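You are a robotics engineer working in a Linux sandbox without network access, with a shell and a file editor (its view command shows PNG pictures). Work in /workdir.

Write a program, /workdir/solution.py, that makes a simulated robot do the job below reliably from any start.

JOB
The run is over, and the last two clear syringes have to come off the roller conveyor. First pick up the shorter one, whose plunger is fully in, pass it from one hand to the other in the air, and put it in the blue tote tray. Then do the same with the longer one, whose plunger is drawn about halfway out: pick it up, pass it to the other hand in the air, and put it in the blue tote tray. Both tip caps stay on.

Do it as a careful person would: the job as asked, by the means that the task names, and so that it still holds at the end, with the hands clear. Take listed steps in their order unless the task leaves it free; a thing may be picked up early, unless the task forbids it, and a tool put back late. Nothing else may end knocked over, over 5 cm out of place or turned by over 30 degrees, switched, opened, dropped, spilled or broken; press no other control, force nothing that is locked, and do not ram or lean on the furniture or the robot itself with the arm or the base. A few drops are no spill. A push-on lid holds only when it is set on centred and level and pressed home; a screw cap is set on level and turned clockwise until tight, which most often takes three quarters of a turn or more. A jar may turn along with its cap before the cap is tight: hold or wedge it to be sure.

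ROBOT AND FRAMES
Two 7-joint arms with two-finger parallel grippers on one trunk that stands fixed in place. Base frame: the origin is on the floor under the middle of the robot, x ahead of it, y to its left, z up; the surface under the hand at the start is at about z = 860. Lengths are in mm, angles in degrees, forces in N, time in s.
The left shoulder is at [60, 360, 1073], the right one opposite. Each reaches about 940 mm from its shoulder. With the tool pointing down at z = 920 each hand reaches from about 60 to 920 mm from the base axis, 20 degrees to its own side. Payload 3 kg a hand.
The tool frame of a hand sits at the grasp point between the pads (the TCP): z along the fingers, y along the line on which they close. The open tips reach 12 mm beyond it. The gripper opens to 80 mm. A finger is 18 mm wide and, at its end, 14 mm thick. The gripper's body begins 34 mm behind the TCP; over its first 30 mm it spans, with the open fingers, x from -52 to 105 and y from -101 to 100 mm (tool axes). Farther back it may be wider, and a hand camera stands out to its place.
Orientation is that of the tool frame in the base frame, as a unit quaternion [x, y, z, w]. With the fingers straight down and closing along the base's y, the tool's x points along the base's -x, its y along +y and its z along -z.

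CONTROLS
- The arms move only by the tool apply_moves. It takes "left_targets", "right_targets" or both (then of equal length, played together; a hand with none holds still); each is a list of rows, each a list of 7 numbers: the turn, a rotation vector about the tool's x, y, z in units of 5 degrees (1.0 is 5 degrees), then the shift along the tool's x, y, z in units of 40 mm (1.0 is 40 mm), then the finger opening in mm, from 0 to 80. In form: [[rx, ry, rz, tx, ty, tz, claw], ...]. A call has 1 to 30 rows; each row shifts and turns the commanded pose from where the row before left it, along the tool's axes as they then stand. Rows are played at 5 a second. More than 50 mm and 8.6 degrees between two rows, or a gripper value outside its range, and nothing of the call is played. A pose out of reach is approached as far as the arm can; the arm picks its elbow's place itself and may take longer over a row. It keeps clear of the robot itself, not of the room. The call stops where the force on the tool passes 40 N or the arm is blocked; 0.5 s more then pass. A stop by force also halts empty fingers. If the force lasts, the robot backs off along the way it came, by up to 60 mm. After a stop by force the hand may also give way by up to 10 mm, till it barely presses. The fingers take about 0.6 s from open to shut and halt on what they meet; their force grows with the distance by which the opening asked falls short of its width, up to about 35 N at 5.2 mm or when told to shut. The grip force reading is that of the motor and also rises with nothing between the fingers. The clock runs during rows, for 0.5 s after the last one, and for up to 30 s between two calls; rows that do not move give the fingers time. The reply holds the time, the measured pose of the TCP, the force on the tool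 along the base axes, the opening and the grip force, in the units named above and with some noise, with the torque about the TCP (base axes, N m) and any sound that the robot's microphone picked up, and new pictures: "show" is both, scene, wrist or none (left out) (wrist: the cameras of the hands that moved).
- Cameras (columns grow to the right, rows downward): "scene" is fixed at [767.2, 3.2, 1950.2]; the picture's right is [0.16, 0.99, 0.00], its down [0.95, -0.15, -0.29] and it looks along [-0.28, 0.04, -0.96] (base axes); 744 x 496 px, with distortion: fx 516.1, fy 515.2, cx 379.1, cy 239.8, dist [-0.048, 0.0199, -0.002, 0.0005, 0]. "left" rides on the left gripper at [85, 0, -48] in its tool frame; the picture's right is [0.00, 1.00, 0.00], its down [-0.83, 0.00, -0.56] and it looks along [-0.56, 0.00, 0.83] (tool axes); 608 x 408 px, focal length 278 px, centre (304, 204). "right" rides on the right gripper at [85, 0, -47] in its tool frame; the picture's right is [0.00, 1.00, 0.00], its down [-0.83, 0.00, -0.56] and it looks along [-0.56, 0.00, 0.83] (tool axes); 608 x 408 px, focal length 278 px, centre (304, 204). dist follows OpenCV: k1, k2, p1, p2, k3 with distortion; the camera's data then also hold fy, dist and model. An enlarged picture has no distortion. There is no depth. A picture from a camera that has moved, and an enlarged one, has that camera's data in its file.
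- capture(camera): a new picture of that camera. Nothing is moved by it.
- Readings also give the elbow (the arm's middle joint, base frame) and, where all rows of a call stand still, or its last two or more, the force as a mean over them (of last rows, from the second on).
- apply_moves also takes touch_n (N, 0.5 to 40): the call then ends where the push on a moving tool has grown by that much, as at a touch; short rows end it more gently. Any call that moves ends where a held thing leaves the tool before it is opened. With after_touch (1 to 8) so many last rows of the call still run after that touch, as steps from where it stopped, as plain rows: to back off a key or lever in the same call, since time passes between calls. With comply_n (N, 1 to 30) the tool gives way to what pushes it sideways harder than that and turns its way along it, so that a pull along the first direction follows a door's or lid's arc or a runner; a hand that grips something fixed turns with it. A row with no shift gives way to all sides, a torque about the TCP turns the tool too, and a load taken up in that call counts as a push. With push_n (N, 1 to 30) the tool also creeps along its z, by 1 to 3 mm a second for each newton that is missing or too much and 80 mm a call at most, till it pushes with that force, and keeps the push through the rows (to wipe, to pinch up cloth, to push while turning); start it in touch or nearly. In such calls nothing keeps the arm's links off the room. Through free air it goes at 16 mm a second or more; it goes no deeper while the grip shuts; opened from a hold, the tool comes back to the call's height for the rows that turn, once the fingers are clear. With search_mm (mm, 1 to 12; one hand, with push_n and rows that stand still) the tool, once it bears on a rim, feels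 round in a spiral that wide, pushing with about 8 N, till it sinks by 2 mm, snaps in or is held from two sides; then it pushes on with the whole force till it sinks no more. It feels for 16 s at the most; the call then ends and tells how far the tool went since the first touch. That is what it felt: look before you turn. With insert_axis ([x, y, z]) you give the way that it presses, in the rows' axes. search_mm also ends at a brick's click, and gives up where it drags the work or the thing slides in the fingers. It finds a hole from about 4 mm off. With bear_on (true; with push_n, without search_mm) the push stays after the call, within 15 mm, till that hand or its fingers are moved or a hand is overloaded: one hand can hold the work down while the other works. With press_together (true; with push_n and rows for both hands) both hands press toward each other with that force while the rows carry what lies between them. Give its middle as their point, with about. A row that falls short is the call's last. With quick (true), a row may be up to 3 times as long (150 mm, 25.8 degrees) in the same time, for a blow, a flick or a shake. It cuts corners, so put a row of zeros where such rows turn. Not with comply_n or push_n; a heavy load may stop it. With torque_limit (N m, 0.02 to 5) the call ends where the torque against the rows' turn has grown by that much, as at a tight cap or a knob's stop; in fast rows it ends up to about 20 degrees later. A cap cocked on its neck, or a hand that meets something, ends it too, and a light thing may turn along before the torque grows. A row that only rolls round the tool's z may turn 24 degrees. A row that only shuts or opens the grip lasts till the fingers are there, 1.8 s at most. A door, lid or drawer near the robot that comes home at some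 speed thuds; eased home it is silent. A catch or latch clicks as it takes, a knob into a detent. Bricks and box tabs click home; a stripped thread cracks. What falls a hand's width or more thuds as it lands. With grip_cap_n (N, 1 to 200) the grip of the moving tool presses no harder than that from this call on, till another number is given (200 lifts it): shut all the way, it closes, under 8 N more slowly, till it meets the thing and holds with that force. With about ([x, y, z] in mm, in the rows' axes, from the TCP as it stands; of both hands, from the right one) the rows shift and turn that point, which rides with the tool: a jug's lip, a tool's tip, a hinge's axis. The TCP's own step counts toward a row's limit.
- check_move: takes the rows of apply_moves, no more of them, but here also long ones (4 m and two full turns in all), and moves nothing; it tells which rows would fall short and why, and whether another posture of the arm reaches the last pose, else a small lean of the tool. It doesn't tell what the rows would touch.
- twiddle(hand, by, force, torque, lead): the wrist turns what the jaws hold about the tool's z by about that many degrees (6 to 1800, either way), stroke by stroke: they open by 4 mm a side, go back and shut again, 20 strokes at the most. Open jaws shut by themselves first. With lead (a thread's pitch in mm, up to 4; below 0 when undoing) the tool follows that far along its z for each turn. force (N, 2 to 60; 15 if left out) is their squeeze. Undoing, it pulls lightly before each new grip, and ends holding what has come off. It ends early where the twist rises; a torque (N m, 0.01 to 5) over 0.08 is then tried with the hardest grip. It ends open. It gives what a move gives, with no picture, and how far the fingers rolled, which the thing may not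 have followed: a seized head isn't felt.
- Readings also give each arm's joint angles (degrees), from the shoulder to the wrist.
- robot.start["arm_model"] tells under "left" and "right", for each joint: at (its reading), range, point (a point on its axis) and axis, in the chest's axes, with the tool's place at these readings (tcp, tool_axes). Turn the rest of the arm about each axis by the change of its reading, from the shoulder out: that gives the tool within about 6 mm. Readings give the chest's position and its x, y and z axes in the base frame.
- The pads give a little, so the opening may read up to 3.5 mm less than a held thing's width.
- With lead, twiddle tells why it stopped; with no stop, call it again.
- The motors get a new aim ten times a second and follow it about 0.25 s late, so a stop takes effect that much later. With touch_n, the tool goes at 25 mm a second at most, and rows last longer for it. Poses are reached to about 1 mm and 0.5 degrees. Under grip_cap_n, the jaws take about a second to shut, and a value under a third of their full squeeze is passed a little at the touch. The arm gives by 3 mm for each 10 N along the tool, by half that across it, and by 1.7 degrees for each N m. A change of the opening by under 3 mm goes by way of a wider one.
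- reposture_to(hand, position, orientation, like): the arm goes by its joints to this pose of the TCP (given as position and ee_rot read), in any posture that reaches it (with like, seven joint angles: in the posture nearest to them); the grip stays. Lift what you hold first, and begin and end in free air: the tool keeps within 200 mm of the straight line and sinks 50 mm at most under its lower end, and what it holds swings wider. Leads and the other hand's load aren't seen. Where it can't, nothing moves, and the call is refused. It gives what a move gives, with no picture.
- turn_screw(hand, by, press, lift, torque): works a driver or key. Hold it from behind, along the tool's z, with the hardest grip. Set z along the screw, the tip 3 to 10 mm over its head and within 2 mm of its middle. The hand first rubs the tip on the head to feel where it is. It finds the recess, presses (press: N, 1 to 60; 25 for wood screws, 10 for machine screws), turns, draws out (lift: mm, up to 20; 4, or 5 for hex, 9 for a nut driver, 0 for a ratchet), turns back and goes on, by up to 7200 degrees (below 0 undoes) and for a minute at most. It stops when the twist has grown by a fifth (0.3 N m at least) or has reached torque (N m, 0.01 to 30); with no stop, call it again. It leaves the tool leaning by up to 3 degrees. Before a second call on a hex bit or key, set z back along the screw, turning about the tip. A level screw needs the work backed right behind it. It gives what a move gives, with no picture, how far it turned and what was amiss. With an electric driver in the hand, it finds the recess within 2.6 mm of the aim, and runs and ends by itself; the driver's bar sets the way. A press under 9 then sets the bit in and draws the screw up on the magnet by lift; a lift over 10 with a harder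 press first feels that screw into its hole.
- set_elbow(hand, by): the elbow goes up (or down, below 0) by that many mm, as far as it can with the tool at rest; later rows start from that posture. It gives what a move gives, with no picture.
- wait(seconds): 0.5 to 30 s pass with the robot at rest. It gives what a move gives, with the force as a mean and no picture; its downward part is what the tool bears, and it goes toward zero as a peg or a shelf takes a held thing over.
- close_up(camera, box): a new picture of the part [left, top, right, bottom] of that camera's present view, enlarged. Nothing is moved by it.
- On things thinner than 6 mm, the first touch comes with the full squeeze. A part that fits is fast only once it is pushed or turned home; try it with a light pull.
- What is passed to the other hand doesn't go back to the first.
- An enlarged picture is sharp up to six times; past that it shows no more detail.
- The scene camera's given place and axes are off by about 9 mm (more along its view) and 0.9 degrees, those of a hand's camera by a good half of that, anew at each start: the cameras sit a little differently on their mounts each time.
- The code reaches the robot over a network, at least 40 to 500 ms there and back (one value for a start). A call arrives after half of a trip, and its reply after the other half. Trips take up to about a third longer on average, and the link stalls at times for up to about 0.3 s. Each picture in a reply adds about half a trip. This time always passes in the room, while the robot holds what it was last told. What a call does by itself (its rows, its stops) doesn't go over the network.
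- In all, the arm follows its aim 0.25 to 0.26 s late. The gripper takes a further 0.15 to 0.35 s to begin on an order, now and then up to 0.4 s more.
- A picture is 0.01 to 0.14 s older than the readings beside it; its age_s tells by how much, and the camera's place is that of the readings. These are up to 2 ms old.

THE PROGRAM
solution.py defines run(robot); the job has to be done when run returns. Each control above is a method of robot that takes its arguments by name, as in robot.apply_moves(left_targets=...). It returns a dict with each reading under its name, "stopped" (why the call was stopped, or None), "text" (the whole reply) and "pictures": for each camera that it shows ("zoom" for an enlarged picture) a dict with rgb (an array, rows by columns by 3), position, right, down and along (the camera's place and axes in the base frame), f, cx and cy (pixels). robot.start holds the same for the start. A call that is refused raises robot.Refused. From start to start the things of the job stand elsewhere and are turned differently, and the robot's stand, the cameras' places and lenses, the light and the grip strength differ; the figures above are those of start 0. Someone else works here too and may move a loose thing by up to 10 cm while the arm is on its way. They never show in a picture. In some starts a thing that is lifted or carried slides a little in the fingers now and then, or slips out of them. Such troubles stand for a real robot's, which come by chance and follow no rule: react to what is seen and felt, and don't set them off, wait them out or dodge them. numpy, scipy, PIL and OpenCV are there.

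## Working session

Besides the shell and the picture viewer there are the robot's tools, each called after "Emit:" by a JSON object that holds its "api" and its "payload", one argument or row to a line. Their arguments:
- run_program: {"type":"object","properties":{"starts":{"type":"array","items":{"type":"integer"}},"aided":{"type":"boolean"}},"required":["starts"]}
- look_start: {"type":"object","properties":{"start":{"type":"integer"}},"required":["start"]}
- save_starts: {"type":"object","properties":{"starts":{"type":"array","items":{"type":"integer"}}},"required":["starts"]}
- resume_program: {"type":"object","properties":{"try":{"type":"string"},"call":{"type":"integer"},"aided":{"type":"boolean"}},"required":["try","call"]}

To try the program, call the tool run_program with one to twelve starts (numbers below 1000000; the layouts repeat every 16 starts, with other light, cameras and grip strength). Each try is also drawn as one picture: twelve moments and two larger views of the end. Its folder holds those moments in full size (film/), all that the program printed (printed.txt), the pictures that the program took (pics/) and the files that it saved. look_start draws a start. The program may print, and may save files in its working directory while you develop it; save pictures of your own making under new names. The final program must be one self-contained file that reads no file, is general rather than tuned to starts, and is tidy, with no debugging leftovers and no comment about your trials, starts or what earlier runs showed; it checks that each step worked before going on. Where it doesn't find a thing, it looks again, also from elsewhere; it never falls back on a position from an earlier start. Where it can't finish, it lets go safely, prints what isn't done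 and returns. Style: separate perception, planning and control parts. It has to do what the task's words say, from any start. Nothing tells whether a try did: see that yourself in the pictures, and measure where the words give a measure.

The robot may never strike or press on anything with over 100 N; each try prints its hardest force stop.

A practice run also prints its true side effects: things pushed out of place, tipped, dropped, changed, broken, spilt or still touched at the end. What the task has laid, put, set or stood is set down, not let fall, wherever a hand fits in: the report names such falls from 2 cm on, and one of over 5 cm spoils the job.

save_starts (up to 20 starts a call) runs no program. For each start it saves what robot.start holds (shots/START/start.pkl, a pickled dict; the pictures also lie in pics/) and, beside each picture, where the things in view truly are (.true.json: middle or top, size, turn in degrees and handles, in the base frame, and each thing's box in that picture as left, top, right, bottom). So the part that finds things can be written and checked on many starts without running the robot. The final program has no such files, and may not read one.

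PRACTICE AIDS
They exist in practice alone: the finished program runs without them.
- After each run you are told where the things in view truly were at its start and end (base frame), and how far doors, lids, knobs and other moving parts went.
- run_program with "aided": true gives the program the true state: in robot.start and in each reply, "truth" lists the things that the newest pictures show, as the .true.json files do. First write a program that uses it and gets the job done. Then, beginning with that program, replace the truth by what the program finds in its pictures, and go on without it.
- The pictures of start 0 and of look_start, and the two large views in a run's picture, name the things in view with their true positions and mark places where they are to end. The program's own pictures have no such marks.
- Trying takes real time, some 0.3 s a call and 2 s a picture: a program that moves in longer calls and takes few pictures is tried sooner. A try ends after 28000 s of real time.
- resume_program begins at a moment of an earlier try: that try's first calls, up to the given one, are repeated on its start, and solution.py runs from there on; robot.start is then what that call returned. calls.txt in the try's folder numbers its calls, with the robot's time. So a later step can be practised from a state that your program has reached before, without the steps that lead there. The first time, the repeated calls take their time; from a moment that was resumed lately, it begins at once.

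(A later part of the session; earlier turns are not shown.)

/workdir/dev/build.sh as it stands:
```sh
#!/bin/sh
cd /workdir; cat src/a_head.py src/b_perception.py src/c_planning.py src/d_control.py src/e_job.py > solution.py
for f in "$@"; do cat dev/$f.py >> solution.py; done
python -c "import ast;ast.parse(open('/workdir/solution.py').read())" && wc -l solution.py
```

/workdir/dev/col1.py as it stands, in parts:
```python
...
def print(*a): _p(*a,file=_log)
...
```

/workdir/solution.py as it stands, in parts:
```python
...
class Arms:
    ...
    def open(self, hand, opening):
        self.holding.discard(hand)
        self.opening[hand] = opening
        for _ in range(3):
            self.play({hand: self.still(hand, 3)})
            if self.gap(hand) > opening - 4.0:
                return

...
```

```bash
cd /workdir; cat src/c_planning.py src/d_control.py
```

```text
# ---------------------------------------------------------------------------------------------------------------------
# Planning
# ---------------------------------------------------------------------------------------------------------------------

FINGERS_DOWN = np.diag([-1.0, 1.0, -1.0])
SIDE = {'left': 1.0, 'right': -1.0}
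OTHER = {'left': 'right', 'right': 'left'}
WRIST_MIDDLE, WRIST_SWING = -45.0, 135.0

NOSE_GRIP, REAR_GRIP = -12.0, 22.0      # the two stations on the barrel where the hands take hold
GRIP_DEPTH, SHALLOW_DEPTH = -1.5, 7.5   # the barrel's axis along the tool's z, in a deep grip and in a poor one
ROLLER_PITCH = 31.75
PICK_OPENING, PASS_OPENING, LAY_OPENING = 34.0, 45.0, 28.0
FINGER_THICKNESS = 14.0
WALL_LEAN = 10.0                        # how far the tray's floor ends inside its rim
SEARCH_Z = TABLE_Z + 22.0               # the height at which syringes are looked for
CARRY_Z, PASS_Z, LOOK_Z, PARK_Z = 985.0, 1085.0, 1080.0, 1190.0
SLOT_OFFSET = 28.0

# Viewpoints for a search: the tool's distance from the shoulder, its pitch, and the distance that it shows best.
SEARCH_RINGS = ((400.0, 30.0, 420.0), (470.0, 0.0, 640.0))


def pose(position, yaw=0.0, roll=0.0, pitch=0.0):
    """A tool pose; with all angles 0 the fingers point down and the camera is on the robot's side."""
    spin = Rotation.from_euler('ZYX', [yaw, pitch, roll], degrees=True).as_matrix()
    return Frame(np.array(position, float), spin @ FINGERS_DOWN)


def at_height(frame, height):
    return Frame(np.array([frame.origin[0], frame.origin[1], height]), frame.axes)


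def shifted(frame, shift):
    return Frame(frame.origin + shift, frame.axes)


def shoulder_of(hand):
    return np.array([60.0, 360.0 * SIDE[hand], 1073.0])


def bearing_of(hand, position):
    return heading(position - shoulder_of(hand))


def wrist_angle(hand, position, yaw):
    """The last joint's angle for this yaw at this place, with the elbow up."""
    return (SIDE[hand] * (yaw - bearing_of(hand, position)) - WRIST_MIDDLE + 180.0) % 360.0 - 180.0 + WRIST_MIDDLE


def angles_of(hand, tool):
    """Yaw, roll and pitch of a tool pose, with the yaw counted so that it does not jump within the wrist's range."""
    yaw, pitch, roll = Rotation.from_matrix(tool.axes @ FINGERS_DOWN).as_euler('ZYX', degrees=True)
    return np.array([bearing_of(hand, tool.origin) + SIDE[hand] * wrist_angle(hand, tool.origin, yaw), roll, pitch])


def rows_between(hand, start, goal, pace, opening):
    """Rows for apply_moves that lead straight from one pose to another, by at most pace mm each."""
    first, last = angles_of(hand, start), angles_of(hand, goal)
    count = int(np.ceil(max(np.linalg.norm(goal.origin - start.origin) / pace, np.linalg.norm(last - first) / 6.5, 1)))
    places, angles = np.linspace(start.origin, goal.origin, count + 1), np.linspace(first, last, count + 1)
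    poses = [pose(place, *angle) for place, angle in zip(places, angles)]
    steps = [before.relative(after) for before, after in zip(poses, poses[1:])]
    return [[*(Rotation.from_matrix(step.axes).as_rotvec(degrees=True) / 5.0).tolist(),
             *(step.origin / 40.0).tolist(), float(opening)] for step in steps]


def parking_pose(hand):
    """Out of the scene camera's way, yet far enough ahead that the elbow does not stand out behind the robot."""
    return pose([470.0, 520.0 * SIDE[hand], PARK_Z])


def points_down(tool):
    return tool.axes[2, 2] < -0.7


def easy_joints(hand, tool):
    """Roughly the posture that reaches a pose from above, with the elbow up."""
    wrist = wrist_angle(hand, tool.origin, float(angles_of(hand, tool)[0]))
    return [-SIDE[hand] * bearing_of(hand, tool.origin), 0.0, 0.0, 120.0, 0.0, 70.0, wrist]


def search_poses(near):
    """Hands and poses from which to look over all that is in reach, those closest to a given place first."""
    views = []
    for hand in ('right', 'left'):
        for (radius, pitch, seen_radius), bearing in itertools.product(SEARCH_RINGS, (0.0, 50.0, -45.0)):
            yaw = bearing * SIDE[hand]
            outward = turn([0, 0, yaw])[:, 0]
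            distance = 0.0 if near is None else flat_distance(shoulder_of(hand) + outward * seen_radius, near)
            viewpoint = pose(shoulder_of(hand) + outward * radius, yaw, pitch=pitch)
            views.append((distance, hand, at_height(viewpoint, PARK_Z)))
    return [view[1:] for view in sorted(views, key=lambda view: view[0])]


def fallen(frame):
    """A guess at a syringe that has dropped straight down from this frame."""
    return Syringe(at_height(Frame(frame.origin, turn([0, 0, heading(frame.axes[:, 0])])), SEARCH_Z), 0.0, 0.0, True)


def reaching_hands(syringe, hands=HANDS):
    """Those of the hands that reach the syringe, which has to lie ahead of the robot."""
    place = syringe.frame.origin
    return [hand for hand in hands if place[0] > 0.0 and flat_distance(place, shoulder_of(hand)) < 790.0]


def grasp_pose(hand, syringe, station):
    """Fingers down across the barrel, the camera on the tip's side unless the wrist cannot turn that far."""
    yaw = heading(syringe.frame.axes[:, 0])
    reachable = abs(wrist_angle(hand, syringe.frame.origin, yaw) - WRIST_MIDDLE) < WRIST_SWING
    return pose(syringe.point(station), yaw if reachable else yaw + 180.0)


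def hover_pose(hand, syringe):
    """A pose above the syringe from which the hand's camera sees all of it."""
    middle = grasp_pose(hand, syringe, 5.0)
    return shifted(middle, middle.axes[:, 0] * 18.0 + UP * 135.0)


def finger_outline(opening):
    """Points that cover both fingers, in the tool frame."""
    return grid([-9, 9], np.outer([-1, 1], opening / 2 + np.linspace(0, FINGER_THICKNESS, 3)).ravel(), [0])


def flat_gap(points, syringes):
    """How far the points are from the nearest syringe's axis, seen from above."""
    return min((np.linalg.norm(points[:, None, :2] - syringe.spine()[:, :2], axis=-1).min() for syringe in syringes),
               default=np.inf)


def free_stations(hand, syringe, tray, beside):
    """The stations at which the open fingers keep off the tray's walls and the other syringes, the best first.

    If other syringes are close to all of them, the one with the most room is given.
    """
    stations = [REAR_GRIP, NOSE_GRIP, REAR_GRIP + 18.0, NOSE_GRIP - 16.0]
    if grasp_pose(hand, syringe, 0.0).axes[:, 0] @ syringe.frame.axes[:, 0] > 0:
        stations[:2] = NOSE_GRIP, REAR_GRIP
    room = {}
    for station in stations:
        fingers = grasp_pose(hand, syringe, station).to_parent(finger_outline(PICK_OPENING))
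        if tray.room(fingers) > WALL_LEAN or max(map(tray.room, fingers)) < 0.0:
            room[station] = flat_gap(fingers, beside)
    return [station for station in room if room[station] > BARREL_RADIUS] or sorted(room, key=room.get)[-1:]


def grip_station(held):
    """The station of a held syringe that lies between the pads."""
    return float(-held.origin[0] / held.axes[0, 0])


def is_shallow(held):
    """Whether the barrel sits so near the fingertips that a small slide would lose it."""
    return held.to_parent([grip_station(held), 0.0, 0.0])[2] > SHALLOW_DEPTH


def roller_top(groove, conveyor, tray):
    """The tool pose over the roller next to a groove, on the tray's side."""
    toward_tray = np.sign((tray.frame.origin - groove.origin) @ conveyor)
    return shifted(groove, conveyor * toward_tray * ROLLER_PITCH / 2)


def pass_point(tray):
    x, y, _ = tray.frame.origin
    return np.array([np.clip(x, 430.0, 600.0), np.clip(y, -200.0, 200.0), PASS_Z])


def carry_route(tool, tray, conveyor):
    """Poses that lead to the tray. From the conveyor they follow it as far as the table, so as not to cross the gap."""
    route = []
    if conveyor is not None:
        way = tray.frame.origin - tool.origin
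        along, inward = (axis * np.sign(way @ axis) for axis in (conveyor, np.cross(UP, conveyor)))
        route.append(at_height(shifted(tool, along * max(way @ along - 50.0, 0.0) + inward * 20.0), CARRY_Z))
    return route + [at_height(pose(pass_point(tray)), CARRY_Z)]


def offer_pose(giver, tray):
    return pose(pass_point(tray) + [17.0, 0.0, 0.0], roll=-90.0 * SIDE[giver])


def take_pose(giver_tool, held):
    """The pose in which the other hand faces the giver and has the free part of the barrel between its pads."""
    station = grip_station(held)
    station += (REAR_GRIP - NOSE_GRIP) * (1.0 if station < (NOSE_GRIP + REAR_GRIP) / 2 else -1.0)
    x, _, z = held.to_parent([station, 0.0, 0.0])
    tilt = np.clip(np.degrees(np.arctan(held.axes[2, 0] / held.axes[0, 0])), -10.0, 10.0)
    local = Frame(np.array([x, 0.0, z + GRIP_DEPTH]), turn([0, -tilt, 0]) @ turn([180, 0, 0]))
    return giver_tool.carry(local)


def upright(held):
    """The same held frame, rolled about the syringe's axis so that its z points back along the fingers."""
    along = held.axes[:, 0]
    side = unit(np.cross([0.0, 0.0, -1.0], along))
    return Frame(held.origin, np.column_stack([along, side, np.cross(along, side)]))


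def tray_yaw(hand, tray):
    """The tool yaw along the tray's long side that is easier on the wrist."""
    yaw = heading(tray.frame.axes[:, 0])
    return min((yaw, yaw + 180.0), key=lambda y: abs(wrist_angle(hand, tray.frame.origin, y)))


def tray_look_pose(hand, tray, beside):
    """A pose that shows the whole tray, off to one side so that a held syringe does not hide those in it."""
    middle = at_height(pose(tray.frame.origin, tray_yaw(hand, tray)), LOOK_Z)
    taken = sum(middle.to_local(syringe.frame.origin)[1] for syringe in beside)
    return Frame(middle.to_parent([55.0, -45.0 * np.sign(taken), 0.0]), middle.axes)


def slot_pose(hand, tray, carried, beside):
    """The tool pose that lays the carried syringe along the tray, clear of the walls and of the syringes in it."""
    middle = pose(tray.frame.origin, tray_yaw(hand, tray))
    spine = carried.spine()

    def merit(offset):
        tool = Frame(middle.to_parent([offset[0] - spine[:, 0].mean(), offset[1], 0.0]), middle.axes)
        axis, fingers = tool.to_parent(spine), tool.to_parent(finger_outline(LAY_OPENING))
        margins = [12.0, tray.room(axis) - WALL_LEAN - FLANGE_RADIUS, tray.room(fingers) - 24.0,
                   flat_gap(axis, beside) - 2 * FLANGE_RADIUS, flat_gap(fingers, beside) - FLANGE_RADIUS]
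        return min(margins) - 0.02 * abs(offset[0]) - 0.05 * abs(abs(offset[1]) - SLOT_OFFSET), tool

    offsets = grid(np.arange(-32, 33, 8), np.arange(-44, 45, 4))
    return at_height(max(map(merit, offsets), key=lambda option: option[0])[1], TRAY_FLOOR_Z + PAD_TIP)


# ---------------------------------------------------------------------------------------------------------------------
# Control
# ---------------------------------------------------------------------------------------------------------------------

LIGHT_GRIP, FULL_GRIP = 4.0, 200.0


class Setback(Exception):
    """A step failed, and the syringe has to be looked for again."""


class Stuck(Exception):
    """A step failed, and there is no other way to try."""


class Arms:
    """Moves the two arms and checks every move against the readings."""

    def __init__(self, robot):
        self.robot = robot
        self.reading = robot.start
        self.opening = {hand: self.gap(hand) for hand in HANDS}
        self.holding = set()

    def tool(self, hand):
        return tool_frame(self.reading, hand)

    def gap(self, hand):
        return float(np.clip(self.reading[f'{hand}_finger_gap'], 0.0, 80.0))

    def has_barrel(self, hand):
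        return 13.0 < self.gap(hand) < 21.0

    def still(self, hand, count):
        return [[0.0] * 6 + [self.opening[hand]]] * count

    def play(self, rows, show=None, **options):
        """Play rows for one or both hands, and give the reason if they were stopped."""
        total = len(next(iter(rows.values())))
        for first in range(0, total, 30):
            if show and first + 30 >= total:
                options['show'] = show
            targets = {f'{hand}_targets': part[first:first + 30] for hand, part in rows.items()}
            self.reading = self.robot.apply_moves(**targets, **options)
            self.check_hold()
            if self.reading['stopped']:
                break
        return self.reading['stopped']

    def check_hold(self):
        gone = 'left the tool' in (self.reading['stopped'] or '') and len(self.holding) == 1
        lost = {hand for hand in self.holding if gone or self.gap(hand) < 13.0}
        self.holding -= lost
        if lost and not self.holding:
            raise Setback(f'it slipped out of the {lost.pop()} hand')

    def glide(self, hand, goal, pace, **options):
        return self.play({hand: rows_between(hand, self.tool(hand), goal, pace, self.opening[hand])}, **options)

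    def is_at(self, hand, goal, tolerance):
        error = goal.relative(self.tool(hand))
        twist = np.degrees(Rotation.from_matrix(error.axes).magnitude())
        return np.linalg.norm(error.origin) <= tolerance and twist <= 1.0 + tolerance / 3

    def move(self, hand, goal, pace=35.0, tolerance=6.0):
        """Go straight to a pose in free air; try again, and then from a fresh posture, where the hand falls short."""
        for attempt in range(3):
            if attempt:
                self.raise_elbow(hand)
            stopped = self.glide(hand, goal, pace)
            if self.is_at(hand, goal, tolerance):
                return
            if stopped and 'force' in stopped:
                raise Setback(f'the {hand} hand met something on its way')
        if not self.is_at(hand, goal, max(tolerance, 4.0)):
            raise Setback(f'the {hand} hand could not reach {goal.origin.round()}')

    def reposture(self, hand, goal):
        """Go by the joints to a pose in free air, ending with the elbow up. Where that is refused, stay."""
        try:
            self.reading = self.robot.reposture_to(hand=hand, position=goal.origin.tolist(),
                                                   orientation=Rotation.from_matrix(goal.axes).as_quat().tolist(),
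                                                   like=easy_joints(hand, goal))
        except self.robot.Refused:
            return
        self.check_hold()

    def raise_elbow(self, hand):
        """Undo the sideways drift of the elbow, so that it stays clear of the room."""
        tool = self.tool(hand)
        drift = abs(self.reading[f'{hand}_joint angles'][2])
        if points_down(tool) and tool.origin[2] > CARRY_Z - 10.0 and drift > 10.0:
            self.reposture(hand, tool)

    def rise(self, hand, height, pace=15.0):
        if self.tool(hand).origin[2] < height - 5.0:
            self.glide(hand, at_height(self.tool(hand), height), pace)

    def draw_back(self, hand):
        tool = self.tool(hand)
        self.glide(hand, shifted(tool, tool.axes[:, 2] * -140.0), 20.0)

    def travel(self, hand, goal):
        """Bring an empty hand to a pose, the long way by the joints and at a safe height. It may fall short."""
        if not self.is_at(hand, goal, 100.0):
            self.rise(hand, LOOK_Z, 25.0)
            self.reposture(hand, at_height(goal, max(goal.origin[2], LOOK_Z)))
        if not self.is_at(hand, goal, 6.0):
            self.glide(hand, goal, 30.0)
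            self.raise_elbow(hand)

    def park(self, hand):
        if not self.is_at(hand, parking_pose(hand), 30.0):
            self.travel(hand, parking_pose(hand))

    def feel_down(self, hand, goal, pace=1.0, force=2.0):
        """Go slowly toward a pose, and tell whether something was touched on the way."""
        return bool(self.glide(hand, goal, pace, touch_n=force))

    def close(self, hand, force):
        """Shut the fingers, and tell whether they hold a barrel."""
        self.opening[hand] = 0.0
        self.play({hand: self.still(hand, 3)}, grip_cap_n=force)
        if self.gap(hand) >= 21.0:
            self.play({hand: self.still(hand, 5)})
        if self.has_barrel(hand):
            self.holding.add(hand)
        return self.has_barrel(hand)

    def open(self, hand, opening):
        self.holding.discard(hand)
        self.opening[hand] = opening
        for _ in range(3):
            self.play({hand: self.still(hand, 3)})
            if self.gap(hand) > opening - 4.0:
                return

    def picture(self, *hands):
        """A reading with new pictures from these hands, taken at rest."""
        self.play({hand: self.still(hand, 1) for hand in hands}, show='wrist')
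        return self.reading
```

```bash
cd /workdir; cat src/e_job.py
```

```text
# ---------------------------------------------------------------------------------------------------------------------
# The job
# ---------------------------------------------------------------------------------------------------------------------

KINDS = ('shorter', 'longer')
LIKELY, SURE = 0.4, 0.55


class Job:
    def __init__(self, robot):
        self.robot = robot
        self.arms = Arms(robot)
        self.calibration = {}   # each hand camera's change of place and its colour cast
        self.tray = None
        self.first_scene = None
        self.sighted = {}       # where each kind of syringe was last seen
        self.laid = {}          # the syringes that lie in the tray, in the tray's frame
        self.capped = {}        # whether their tip caps were seen
        self.carried = None     # the syringe in hand, in the tool's frame
        self.conveyor = None    # the conveyor's direction, if the carried syringe came out of one of its grooves

    # Looking

    def look(self, hand):
        return hand_view(self.arms.picture(hand), hand, *self.calibration[hand])

    def scene(self):
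        """A picture from the scene camera, with the empty hands out of its way."""
        for hand in HANDS:
            if hand not in self.arms.holding:
                self.arms.park(hand)
        return View(self.robot.capture(camera='scene')['pictures']['scene'])

    def sweep(self, near=None):
        """Pictures from the hands, which together cover all that is in reach."""
        for hand, viewpoint in [] if self.arms.holding else search_poses(near):
            self.arms.park(OTHER[hand])
            self.arms.travel(hand, viewpoint)
            yield self.look(hand)

    def note_syringes(self, view, close=False):
        found = [refit_lying(view, syringe) if close else syringe for syringe in find_syringes(view, SEARCH_Z)]
        found = [syringe for syringe in distinct(found) if syringe.quality > LIKELY and reaching_hands(syringe)]
        for syringe in reversed(found):
            if syringe.quality >= min(self.sighted.get(syringe.kind, syringe).quality, SURE):
                self.sighted[syringe.kind] = syringe
        return found

    def in_tray(self):
        return [replace(syringe, frame=self.tray.frame.carry(syringe.frame)) for syringe in self.laid.values()]

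    def update_tray(self, tray):
        """Take a new sighting of the tray, keeping its two ends apart."""
        if self.tray and tray.frame.axes[:, 0] @ self.tray.frame.axes[:, 0] < 0:
            tray = replace(tray, frame=tray.frame.changed([0, 0, 0, 0, 0, 180]))
        self.tray = tray

    def search_tray(self, views):
        for view in itertools.chain(views, self.sweep()):
            tray = find_tray(view)
            if tray and tray.quality > 0.5:
                return self.update_tray(tray)
        raise Stuck('the blue tray was not found')

    def prepare(self):
        """Calibrate both hand cameras, and get a first idea of where the tray and the syringes are."""
        start = self.robot.start
        for hand in HANDS:
            self.arms.open(hand, PICK_OPENING)
            self.arms.park(hand)
        readings = [start, self.arms.picture(*HANDS)]
        for hand in HANDS:
            change, quality = calibrate_camera(readings, hand)
            self.calibration[hand] = (change if quality > 0.3 else np.zeros(6), colour_cast(start['pictures'][hand]))
        self.first_scene = self.scene()
        left, right = (hand_view(start, hand, *self.calibration[hand]) for hand in HANDS)
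        self.search_tray([left, right, self.first_scene])
        for view in (self.first_scene, View(start['pictures']['scene']), right):
            if sum(syringe.quality > SURE for syringe in self.sighted.values()) < len(KINDS):
                self.note_syringes(view)

    def hints(self, kind, lost):
        """Places worth a closer look, from ever more pictures. lost is a guess at a syringe that got away."""
        if kind in self.sighted:
            lost = fallen(self.sighted[kind].frame)
            yield self.sighted.pop(kind)
        scene = self.scene()
        yield from [syringe for syringe in self.note_syringes(scene) if syringe.kind == kind]
        if lost:
            yield lost
            yield from find_changes(self.first_scene, scene, lost.frame.origin)
        for view in self.sweep(lost and lost.frame.origin):
            yield from [syringe for syringe in self.note_syringes(view) if syringe.kind == kind]

    def recognise(self, view, kind, hint):
        """The syringe of this kind in a picture taken above the hint, or None."""
        found = find_strays(view, hint) if hint.stray else self.note_syringes(view, close=True)
        return next((syringe for syringe in found if syringe.kind == kind and syringe.quality > SURE), None)

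    def locate(self, kind, hands, lost):
        """Find the syringe and hover over it with the first of these hands that reaches it."""
        for hint in self.hints(kind, lost):
            for _ in range(3):
                hand = next(iter(reaching_hands(hint, hands)), None)
                if hand is None:
                    break
                self.arms.park(OTHER[hand])
                self.arms.opening[hand] = PICK_OPENING
                self.arms.travel(hand, hover_pose(hand, hint))
                hint = self.recognise(self.look(hand), kind, hint)
                if hint is None:
                    break
                if self.arms.is_at(hand, hover_pose(hand, hint), 40.0):
                    return hand, hint
        raise Stuck('it was not found within reach')

    # Picking up

    def pick_up(self, hand, syringe, station):
        """Take hold of the barrel and lift it, setting it down again for a deeper grip where that is needed."""
        arms = self.arms
        self.grasp(hand, syringe, station)
        rest = arms.tool(hand)
        self.conveyor = rest.axes[:, 1] if is_shallow(self.carried.frame) else None
        if self.conveyor is not None:
            arms.glide(hand, shifted(rest, UP * 13.0), 4.0)
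            rest = roller_top(rest, self.conveyor, self.tray)
        for _ in range(3):
            if is_shallow(self.carried.frame):
                self.deepen_grip(hand, rest)
            if not arms.close(hand, FULL_GRIP):
                raise Setback('the fingers did not keep hold of the barrel')
            arms.rise(hand, CARRY_Z, 10.0)
            self.measure_grip(hand, self.look(hand))
            if not is_shallow(self.carried.frame):
                break

    def grasp(self, hand, syringe, station):
        """Take a last close look, go down till the fingertips touch, and close them lightly on the barrel."""
        arms = self.arms
        above = shifted(grasp_pose(hand, syringe, station), UP * 36.0)
        arms.move(hand, shifted(above, UP * 35.0), 20.0)
        if arms.feel_down(hand, above, 5.0, 4.0):
            raise Setback('something was in the way of the hand')
        closer = refit_lying(self.look(hand), syringe)
        if closer.quality < LIKELY or flat_distance(closer.point(station), syringe.point(station)) > 12.0:
            raise Setback('it was no longer where it had been seen')
        goal = grasp_pose(hand, closer, station)
        arms.move(hand, shifted(goal, UP * 28.0), 8.0, tolerance=1.8)
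        arms.feel_down(hand, shifted(goal, UP * (GRIP_DEPTH - 1.0)))
        if arms.tool(hand).origin[2] - goal.origin[2] > 17.0 or not arms.close(hand, LIGHT_GRIP):
            raise Setback('the fingers did not get hold of the barrel')
        self.carried = Syringe(upright(arms.tool(hand).relative(closer.frame)), syringe.drawn, closer.quality)

    def deepen_grip(self, hand, rest):
        """In a groove the fingertips only reach the barrel's middle: rest it on a roller and slide down over it."""
        arms = self.arms
        arms.glide(hand, shifted(rest, UP * 13.0), 6.0)
        arms.close(hand, LIGHT_GRIP)
        arms.feel_down(hand, shifted(rest, UP * -6.0), 2.0, 20.0)
        held = self.carried.frame
        self.carried = replace(self.carried, frame=Frame(np.array([held.origin[0], 0.0, 2.0]), held.axes))

    def measure_grip(self, hand, view):
        self.carried = replace(self.carried, frame=refit_held(view, self.arms.tool(hand), self.carried.frame))

    # Passing

    def carry_to_tray(self, hand):
        for waypoint in carry_route(self.arms.tool(hand), self.tray, self.conveyor):
            self.arms.move(hand, waypoint, 25.0, tolerance=40.0)
        self.conveyor = None
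        self.arms.raise_elbow(hand)
        self.measure_grip(hand, self.look(hand))

    def pass_over(self, giver):
        """Both hands turn level and face each other; the giver opens only once the other hand has the barrel."""
        arms, taker = self.arms, OTHER[giver]
        arms.move(giver, offer_pose(giver, self.tray), 15.0, tolerance=15.0)
        take = take_pose(arms.tool(giver), self.carried.frame)
        arms.opening[taker] = PASS_OPENING
        arms.move(taker, shifted(take, take.axes[:, 2] * -130.0), tolerance=15.0)
        arms.move(taker, shifted(take, take.axes[:, 2] * -40.0), 25.0, tolerance=3.0)
        take = take_pose(arms.tool(giver), self.carried.frame)
        arms.move(taker, take, 8.0, tolerance=2.0)
        if not arms.close(taker, FULL_GRIP):
            raise Setback(f'the {taker} hand did not get hold of it')
        held = arms.tool(taker).relative(arms.tool(giver).carry(self.carried.frame))
        self.carried = replace(self.carried, frame=upright(held))
        arms.open(giver, PASS_OPENING)

    # Laying down

    def survey_tray(self, hand):
        """Look into the tray from above, and bring its place and that of the syringes in it up to date."""
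        for _ in range(4):
            self.arms.move(hand, tray_look_pose(hand, self.tray, self.in_tray()), 25.0, tolerance=60.0)
            view = self.look(hand)
            tray = find_tray(view)
            if tray is None:
                self.search_tray([self.scene()])
                continue
            moved = flat_distance(tray.frame.origin, self.tray.frame.origin)
            self.update_tray(tray)
            if tray.quality > 0.5 and moved < 50.0:
                return view
        raise Stuck('the blue tray could not be seen clearly')

    def find_in_tray(self, view, expected):
        """The syringe in the tray's frame, or None if the picture does not show it in the tray."""
        found = [refit_lying(view, expected)]
        if found[0].quality < SURE:
            found = find_syringes(view, TRAY_FLOOR_Z + 11.0, 5)
        for syringe in found:
            if syringe.kind == expected.kind and syringe.quality > LIKELY and self.tray.room(syringe.spine()) > -3.0:
                return replace(syringe, frame=self.tray.frame.relative(syringe.frame))
        return None

    def lay_down(self, hand):
        """Set the carried syringe down in the tray, and give its place there."""
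        arms = self.arms
        if not points_down(arms.tool(hand)):
            arms.move(hand, pose(arms.tool(hand).origin), tolerance=60.0)
        for attempt in range(4):
            view = self.survey_tray(hand)
            self.measure_grip(hand, view)
            for syringe in self.in_tray():
                self.laid[syringe.kind] = self.find_in_tray(view, syringe) or self.laid[syringe.kind]
            slot = slot_pose(hand, self.tray, self.carried, self.in_tray())
            arms.move(hand, at_height(slot, TRAY_RIM_Z + 42.0), 20.0, tolerance=3.0)
            if (attempt > 1 or tray_is_at(self.look(hand), self.tray)) and self.touch_down(hand, slot):
                return self.let_go(hand)
            arms.rise(hand, CARRY_Z)
        raise Stuck('no free place on the floor of the tray was reached')

    def touch_down(self, hand, slot):
        """Lower the syringe till it rests, and tell whether that is at the height of the slot."""
        arms = self.arms
        touched = (arms.feel_down(hand, shifted(slot, UP * 16.0), 3.0, 2.5)
                   or arms.feel_down(hand, shifted(slot, UP * -10.0)))
        if touched and 7.0 < arms.tool(hand).origin[2] - slot.origin[2] < 26.0:
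            arms.close(hand, LIGHT_GRIP)
            arms.feel_down(hand, shifted(slot, UP * -3.0), 1.0, 4.0)
        return touched and arms.tool(hand).origin[2] - slot.origin[2] < 14.0

    def let_go(self, hand):
        """Open the fingers and take them up and away, and give the syringe as it was left."""
        left_behind = replace(self.carried, frame=self.arms.tool(hand).carry(self.carried.frame))
        self.carried = None
        self.arms.open(hand, LAY_OPENING)
        self.arms.rise(hand, CARRY_Z, 12.0)
        return left_behind

    # The whole

    def clear_hands(self):
        """Open each empty hand, and take it away from the other hand and from the table."""
        arms = self.arms
        empty = [hand for hand in HANDS if hand not in arms.holding]
        level = [hand for hand in empty if not points_down(arms.tool(hand))]
        for hand in empty:
            if arms.opening[hand] < LAY_OPENING:
                arms.open(hand, PASS_OPENING if hand in level else PICK_OPENING)
            if hand in level:
                arms.draw_back(hand)
            arms.rise(hand, CARRY_Z)
        for hand in level:
            arms.park(hand)

    def confirm(self, hand, expected):
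        """Check from above that the syringe lies in the tray, together with those that were laid there before."""
        view = self.survey_tray(hand)
        for syringe in [*self.in_tray(), expected]:
            lying = self.find_in_tray(view, syringe)
            if lying:
                self.laid[syringe.kind] = lying
                self.capped[syringe.kind] = cap_is_on(view, replace(lying, frame=self.tray.frame.carry(lying.frame)))
        if expected.kind not in self.laid:
            raise Setback('it was not seen in the tray')

    def transfer(self, kind):
        """Pick up one syringe, pass it to the other hand, and lay it in the tray."""
        arms, lost, passed = self.arms, None, False
        hands = ('right', 'left')
        hand = hands[0]
        for attempt in range(8):
            try:
                self.clear_hands()
                if not arms.holding:
                    hand, syringe = self.locate(kind, hands, lost)
                    lost = fallen(syringe.frame)
                    stations = free_stations(hand, syringe, self.tray, self.in_tray())
                    if passed and self.tray.room(syringe.spine()) > 0.0 and (not stations or attempt > 3):
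                        print(f'The {kind} syringe fell into the tray, and could not be set down there by hand.')
                        return self.confirm(hand, syringe)
                    if not stations:
                        raise Stuck('there is no room for the fingers beside it')
                    self.pick_up(hand, syringe, stations[attempt // 2 % len(stations)])
                if self.conveyor is not None or not passed:
                    self.carry_to_tray(hand)
                if not passed:
                    self.pass_over(hand)
                    passed, hand = True, OTHER[hand]
                    hands = (hand,)
                    self.clear_hands()
                return self.confirm(hand, self.lay_down(hand))
            except Setback as setback:
                print(f'The {kind} syringe: {setback}; trying again.')
                self.sighted.pop(kind, None)
                if self.carried and not arms.holding:
                    lost, self.carried = fallen(arms.tool(hand).carry(self.carried.frame)), None
        raise Stuck('too many tries failed')

    def finish(self):
        """Set down whatever is still held, and take both hands away."""
        arms = self.arms
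        for hand in sorted(arms.holding):
            arms.park(OTHER[hand])
            slot = slot_pose(hand, self.tray, self.carried, self.in_tray())
            arms.glide(hand, at_height(slot, LOOK_Z), 25.0)
            arms.glide(hand, at_height(arms.tool(hand), CARRY_Z), 20.0)
            self.touch_down(hand, at_height(arms.tool(hand), slot.origin[2]))
            self.let_go(hand)
        self.clear_hands()
        for hand in HANDS:
            arms.park(hand)


def run(robot):
    job = Job(robot)
    try:
        job.prepare()
        for kind in KINDS:
            job.transfer(kind)
    except (Stuck, Setback, robot.Refused) as trouble:
        print(f'Stopped: {trouble}.')
    try:
        job.finish()
    except (Setback, robot.Refused) as trouble:
        print(f'The hands could not be taken away: {trouble}.')
    for kind in KINDS:
        if kind not in job.laid:
            print(f'Not done: the {kind} syringe has not been passed over and put in the tray.')
        else:
            cap = 'with its cap on' if job.capped[kind] else 'but its cap was not seen'
            print(f'The {kind} syringe is in the tray, {cap}.')
```

```bash
cd /workdir; sed 's/ g[0-9.]* F\[.*E\[[^]]*\]//' runs/040_start508/log.txt | cut -c1-170; cat runs/040_start508/printed.txt
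```

```text
1 apply l n3 t1.8 p[ 425.1  499.4 1213.2]   
2 apply l n2 t2.8 p[ 470.   519.9 1189.8]   
3 apply r n3 t4.8 p[ 485.4   -0.2 1150.9]   
4 repos r n0 t7.4 p[ 469.8 -520.4 1189.9] {'hand': 'right'}  
5 apply l n1 t8.2 p[ 470.4  519.8 1189.4] {'show': 'wrist'}  
5 apply r n1 t8.2 p[ 470.3 -519.7 1189.6] {'show': 'wrist'}  
   truth at [735.0, -281.0, 890.0] 45.0 90
   truth tray [429.0, 172.0, 882.0] -142.0
   truth at [623.0, -394.0, 890.0] -135.0 90
   = calibrate_camera [[ 2.2 -8.2 -0.8  0.   0.   0.4] 0.60]
   = calibrate_camera [[-4.3 -4.   0.4  0.   0.   0.4] 0.68]
6 capture {'camera': 'scene'}
   = find_tray <T[429.  179.8 905. ] yaw128 q0.53>
   = find_syringes [<[ 629.2 -409.9  874.8] yaw-45 p0 d32 q0.64> <[ 739.7 -295.8  873.8] yaw-45 p0 d0 q0.60>]
## transfer shorter
## locate shorter [right left] None
7 repos r n0 t25.1 p[ 731.  -286.3 1079.9] {'hand': 'right'}  
8 apply r n3 t26.3 p[ 727.8 -287.3 1010. ]   
9 apply r n1 t27.1 p[ 727.8 -287.2 1010.1] {'show': 'wrist'}  
   truth at [735.0, -281.0, 890.0] 45.0 90
   truth tray [429.0, 172.0, 882.0] -142.0
   truth at [623.0, -394.0, 890.0] -135.0 90
   = find_syringes [<[ 735.2 -281.7  887.8] yaw-45 p0 d1 q0.73> <[ 623.7 -393.7  889.9] yaw-45 p0 d33 q0.68> <[ 764.  -193.8  874.6] yaw-45 p0 d12 q0.34>]
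   = refit_lying <[ 734.7 -281.4  889.5] yaw-45 p-1 d0 q0.74>
   = refit_lying <[ 623.8 -393.3  890.5] yaw-46 p-1 d33 q0.69>
   = refit_lying <[ 764.6 -193.4  873.6] yaw-45 p0 d18 q0.37>
   = free_stations [22.00 -12.00 40.00 -28.00]
## pick_up right <[ 734.7 -281.4  889.5] yaw-45 p-1 d0 q0.74> 22.00
10 apply r n3 t40.2 p[ 751.2 -295.4  958.5]   
11 apply r n7 t42.2 p[ 750.7 -297.7  925.3] {'touch_n': 4.0}  
12 apply r n1 t43.0 p[ 750.8 -297.7  925.7] {'show': 'wrist'}  
   truth in [23.   0.6 35.7] 45.0 90
   truth tray [429.0, 172.0, 882.0] -142.0
   truth at [623.0, -394.0, 890.0] -135.0 90
   = refit_lying <[ 734.3 -281.1  889.9] yaw-45 p-1 d0 q0.87>
13 apply r n2 t44.4 p[ 750.  -297.1  917.3]   
14 apply r n30 t48.7 p[ 751.  -296.7  901.8] {'touch_n': 2.0} STOP stopped in row 18 (right hand): the force on the tool changed by as much as was asked; the commanded po
15 apply r n3 t51.8 p[ 750.5 -296.9  902. ] {'grip_cap_n': 4.0}  
16 apply r n4 t53.2 p[ 750.6 -297.1  914.8]   
17 apply r n3 t54.4 p[ 761.4 -285.5  915.8]   
18 apply r n3 t55.6 p[ 761.4 -285.7  915.8] {'grip_cap_n': 4.0}  
19 apply r n10 t58.2 p[ 762.5 -285.1  898. ] {'touch_n': 20.0}  
20 apply r n3 t59.4 p[ 762.4 -285.2  898. ] {'grip_cap_n': 200.0}  
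21 apply r n9 t61.8 p[ 762.4 -286.   982.5]   
22 apply r n1 t62.6 p[ 762.3 -285.8  982.5] {'show': 'wrist'}  
   truth in [23.4  0.3  3.5] 47.0 94
   truth tray [429.0, 172.0, 882.0] -142.0
   truth at [623.0, -394.0, 890.0] -135.0 90
   = refit_held <F[23.5 -0.3  4.3] ax[-57.3   0.2  -2.4]>
23 apply r n2 t64.1 p[ 778.1 -241.   985. ]   
24 apply r n22 t69.1 p[431.9 179.4 983.4]   
25 repos r n0 t70.3 p[431.1 179.4 983.7] {'hand': 'right'}  
26 apply r n1 t71.2 p[431.4 179.2 983.5] {'show': 'wrist'}  
   truth in [23.4 -0.2  3.4] 92.0 94
   truth tray [429.0, 172.0, 882.0] -142.0
   truth at [623.0, -394.0, 890.0] -135.0 90
   = refit_held <F[23.2  0.2  4.8] ax[-57.3   0.1  -2.4]>
## pass_over right
27 apply r n14 t75.1 p[ 447.6  179.6 1085.5]   
28 apply l n14 t78.5 p[ 418.6  312.7 1087. ]   
29 apply l n4 t79.9 p[ 415.   223.  1082.9]   
30 apply l n5 t81.5 p[ 414.4  184.  1085.7]   
31 apply l n3 t83.3 p[ 414.5  184.  1085.7] {'grip_cap_n': 200.0}  
32 apply r n3 t84.9 p[ 447.6  180.  1085.5]   
33 apply r n7 t86.9 p[ 446.9   39.8 1085.5]   
34 repos r n0 t90.4 p[ 469.6 -520.8 1190.2] {'hand': 'right'}  
## lay_down left
35 apply l n14 t93.8 p[ 414.6  184.1 1086.1]   
36 apply l n9 t96.2 p[ 395.2  223.6 1079.3]   
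37 apply l n1 t97.0 p[ 395.2  223.6 1078.8] {'show': 'wrist'}  
   truth in [-9.6 -0.1  0.8] -143.0 89
   truth tray [429.0, 172.0, 882.0] -142.0
   truth at [623.0, -394.0, 890.0] -135.0 90
   = find_tray <T[429.8 176.7 905. ] yaw130 q0.73>
   = refit_held <F[-5.9  0.9  2.2] ax[-57.2   0.3   2.9]>
   = slot_pose <F[410.3 156.4 876. ] ax[-36.6  44.1   0. ]>
38 apply l n8 t100.1 p[408.  156.7 947.2]   
39 apply l n1 t100.9 p[408.  156.8 947.2] {'show': 'wrist'}  
   truth in [-9.9 -0.3  3.2] -144.0 84
   truth tray [429.0, 172.0, 882.0] -142.0
   truth at [623.0, -394.0, 890.0] -135.0 90
   = tray_is_at True
40 apply l n19 t105.5 p[412.8 156.4 892.5] {'touch_n': 2.5}  
41 apply l n27 t107.8 p[412.  156.7 886.2] {'touch_n': 2.0} STOP stopped in row 9 (left hand): the force on the tool changed by as much as was asked; the commanded pose n
42 apply l n3 t109.6 p[412.  156.7 886.2] {'grip_cap_n': 4.0}  
43 apply l n14 t113.1 p[409.9 156.  876.1] {'touch_n': 4.0} STOP stopped in row 14 (left hand): the force on the tool changed by as much as was asked; the commanded pose 
44 apply l n3 t114.8 p[409.9 155.9 876.3]   
45 apply l n10 t117.4 p[408.5 156.6 984.6]   
46 apply l n5 t119.0 p[ 396.5  219.  1079.9]   
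47 apply l n1 t119.8 p[ 396.5  218.8 1079.7] {'show': 'wrist'}  
   truth at [407.0, 141.0, 875.0] -130.0 93
   truth tray [428.0, 170.0, 882.0] -142.0
   truth at [623.0, -394.0, 890.0] -135.0 90
   = find_tray <T[426.4 173.8 905. ] yaw128 q0.82>
   = refit_lying <[406.4 148.5 882.6] yaw-52 p-2 d0 q0.90>
   = cap_is_on True
## transfer longer
## locate longer [right left] None
48 repos l n0 t122.8 p[ 470.3  519.2 1190. ] {'hand': 'left'}  
49 repos r n0 t125.2 p[ 615.  -382.9 1080.4] {'hand': 'right'}  
50 apply r n2 t126.7 p[ 613.7 -385.4 1024.7]   
51 apply r n1 t127.6 p[ 613.7 -385.4 1024.8] {'show': 'wrist'}  
   truth at [407.0, 141.0, 875.0] -130.0 93
   truth tray [428.0, 170.0, 882.0] -142.0
   truth at [623.0, -394.0, 890.0] -135.0 90
   = find_syringes [<[ 622.6 -394.   889.6] yaw-45 p0 d33 q0.77> <[ 697.9 -260.3  873.9] yaw-45 p0 d12 q0.35> <[ 511.2 -446.6  873.2] yaw-45 p0 d12 q0.35> <[ 649.8 -308. 
   = refit_lying <[ 622.4 -393.9  890.5] yaw-45 p-1 d32 q0.78>
   = refit_lying <[ 698.9 -259.5  872.4] yaw-43 p-0 d12 q0.35>
   = refit_lying <[ 510.2 -448.   870.5] yaw-46 p-0 d12 q0.35>
   = refit_lying <[ 650.3 -307.7  877.9] yaw-45 p0 d11 q0.33>
   = free_stations [22.00 -12.00 40.00 -28.00]
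## pick_up right <[ 622.4 -393.9  890.5] yaw-45 p-1 d32 q0.78> 22.00
52 apply r n4 t140.8 p[ 638.9 -409.   960.8]   
53 apply r n7 t142.7 p[ 638.2 -409.4  926.5] {'touch_n': 4.0}  
54 apply r n1 t143.6 p[ 638.4 -409.5  926.8] {'show': 'wrist'}  
   truth at [407.0, 141.0, 875.0] -130.0 93
   truth tray [428.0, 170.0, 882.0] -142.0
   truth in [21.8  0.3 36.8] -135.0 90
   = refit_lying <[ 623.1 -394.3  889.1] yaw-45 p-1 d31 q0.86>
55 apply r n2 t145.0 p[ 638.7 -409.1  916.3]   
56 apply r n30 t149.2 p[ 638.8 -408.6  902. ] {'touch_n': 2.0} STOP stopped in row 18 (right hand): the force on the tool changed by as much as was asked; the commanded p
57 apply r n3 t153.1 p[ 638.8 -408.9  902.1] {'grip_cap_n': 4.0}  
58 apply r n4 t154.5 p[ 638.1 -409.2  914.5]   
59 apply r n3 t155.7 p[ 650.5 -397.9  914.8]   
60 apply r n3 t156.9 p[ 650.5 -398.1  914.9] {'grip_cap_n': 4.0}  
61 apply r n10 t159.5 p[ 650.4 -398.1  898. ] {'touch_n': 20.0}  
62 apply r n3 t160.8 p[ 650.5 -398.1  897.9] {'grip_cap_n': 200.0}  
63 apply r n9 t163.1 p[ 650.1 -397.5  983.9]   
64 apply r n1 t164.0 p[ 650.1 -397.4  983.7] {'show': 'wrist'}  
   truth at [407.0, 141.0, 875.0] -130.0 93
   truth tray [428.0, 170.0, 882.0] -142.0
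   truth in [21.6  0.1  3.7] -135.0 90
   = refit_held <F[21.6 -0.1  5.1] ax[-57.3   0.1  -0.7]>
65 apply r n8 t166.6 p[ 771.8 -248.2  984. ]   
66 apply r n22 t171.6 p[431.6 176.5 985. ]   
67 repos r n0 t173.0 p[431.2 176.1 984.9] {'hand': 'right'}  
68 apply r n1 t173.8 p[431.3 176.  984.8] {'show': 'wrist'}  
   truth at [407.0, 141.0, 875.0] -130.0 93
   truth tray [428.0, 170.0, 882.0] -142.0
   truth in [22.3 -0.1  3.8] -90.0 90
   = refit_held <F[21.2 -0.1  5.4] ax[-57.3   0.   -0.8]>
## pass_over right
69 apply r n14 t177.7 p[ 446.7  173.9 1085.3]   
70 apply l n14 t181.8 p[ 415.4  309.8 1086.6]   
71 apply l n4 t183.2 p[ 412.2  219.9 1083.9]   
72 apply l n6 t185.0 p[ 411.9  175.8 1085.2]   
73 apply l n1 t185.8 p[ 413.7  178.7 1086.4]   
74 apply l n3 t187.4 p[ 413.6  178.6 1085.8] {'grip_cap_n': 200.0}  
75 apply r n3 t189.2 p[ 446.7  174.  1085.7]   
76 apply r n8 t191.4 p[ 446.6   33.7 1085.2]   
77 repos r n0 t194.9 p[ 469.5 -520.2 1189.6] {'hand': 'right'}  
## lay_down left
78 apply l n14 t198.3 p[ 413.9  179.3 1085.8]   
79 apply l n8 t200.5 p[ 428.6  244.5 1080. ]   
80 apply l n1 t201.3 p[ 428.7  244.5 1080.2] {'show': 'wrist'}  
   truth at [407.0, 141.0, 875.0] -130.0 93
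   truth tray [428.0, 170.0, 882.0] -142.0
   truth in [-11.2   0.5   1.2] 38.0 90
   = find_tray <T[426.7 173.3 905. ] yaw129 q0.72>
   = refit_held <F[-7.7  1.   2.4] ax[-57.3   0.4   1.2]>
   = refit_lying <[408.1 149.9 883.6] yaw-53 p-2 d0 q0.91>
   = slot_pose <F[439.3 202.3 876. ] ax[-35.8  44.7   0. ]>
81 apply l n8 t204.6 p[437.8 203.7 946.6]   
82 apply l n1 t205.4 p[437.8 203.8 946.8] {'show': 'wrist'}  
   truth at [407.0, 141.0, 875.0] -130.0 93
   truth tray [428.0, 170.0, 882.0] -142.0
   truth in [-11.4   0.1   0.8] 38.0 90
   = tray_is_at True
83 apply l n19 t210.0 p[439.9 202.1 891.6] {'touch_n': 2.5}  
84 apply l n26 t213.1 p[440.  200.6 881.2] {'touch_n': 2.0} STOP stopped in row 13 (left hand): the force on the tool changed by as much as was asked; the commanded pose 
85 apply l n3 t214.7 p[439.8 201.5 881.3]   
86 apply l n9 t217.1 p[438.8 201.7 986.1]   
87 apply l n5 t218.8 p[ 428.5  243.7 1079.4]   
88 apply l n1 t219.5 p[ 428.4  243.6 1079.3] {'show': 'wrist'}  
   truth at [407.0, 141.0, 875.0] -130.0 93
   truth tray [428.0, 170.0, 882.0] -142.0
   truth at [447.0, 194.0, 875.0] 39.0 92
   = find_tray <T[426.3 173.  905. ] yaw129 q0.81>
   = refit_lying <[407.6 149.6 883.6] yaw-53 p-2 d0 q0.91>
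   = cap_is_on True
   = refit_lying <[446.1 199.3 881.6] yaw-51 p-1 d31 q0.92>
   = cap_is_on True
## finish
89 repos l n0 t222.8 p[ 470.4  519.1 1190. ] {'hand': 'left'}  
The shorter syringe is in the tray, with its cap on.
The longer syringe is in the tray, with its cap on.
```

```bash
cd /workdir; cp -r src src_v040; dev/build.sh; python - <<'E'
import ast,re,collections
s=open('/workdir/solution.py').read()
t=ast.parse(s)
defs=set()
for n in ast.walk(t):
    if isinstance(n,(ast.FunctionDef,ast.ClassDef)): defs.add(n.name)
for n in t.body:
    if isinstance(n,ast.Assign):
        for x in ast.walk(n.targets[0]):
            if isinstance(x,ast.Name): defs.add(x.id)
    if isinstance(n,(ast.Import,ast.ImportFrom)):
        for a in n.names: defs.add((a.asname or a.name))
for d in sorted(defs):
    c=len(re.findall(r'\b'+re.escape(d)+r'\b',s))
    if c<2: print('unused?',d,c)
print('open(' in s.replace('.open(','').replace('def open(',''), 'truth' in s)
E
python -m pyflakes solution.py 2>&1 | head; tail -5 solution.py
```

```text
1268 solution.py
unused? run 1
False False
python3.13: No module named pyflakes
        if kind not in job.laid:
            print(f'Not done: the {kind} syringe has not been passed over and put in the tray.')
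        else:
            cap = 'with its cap on' if job.capped[kind] else 'but its cap was not seen'
            print(f'The {kind} syringe is in the tray, {cap}.')
```

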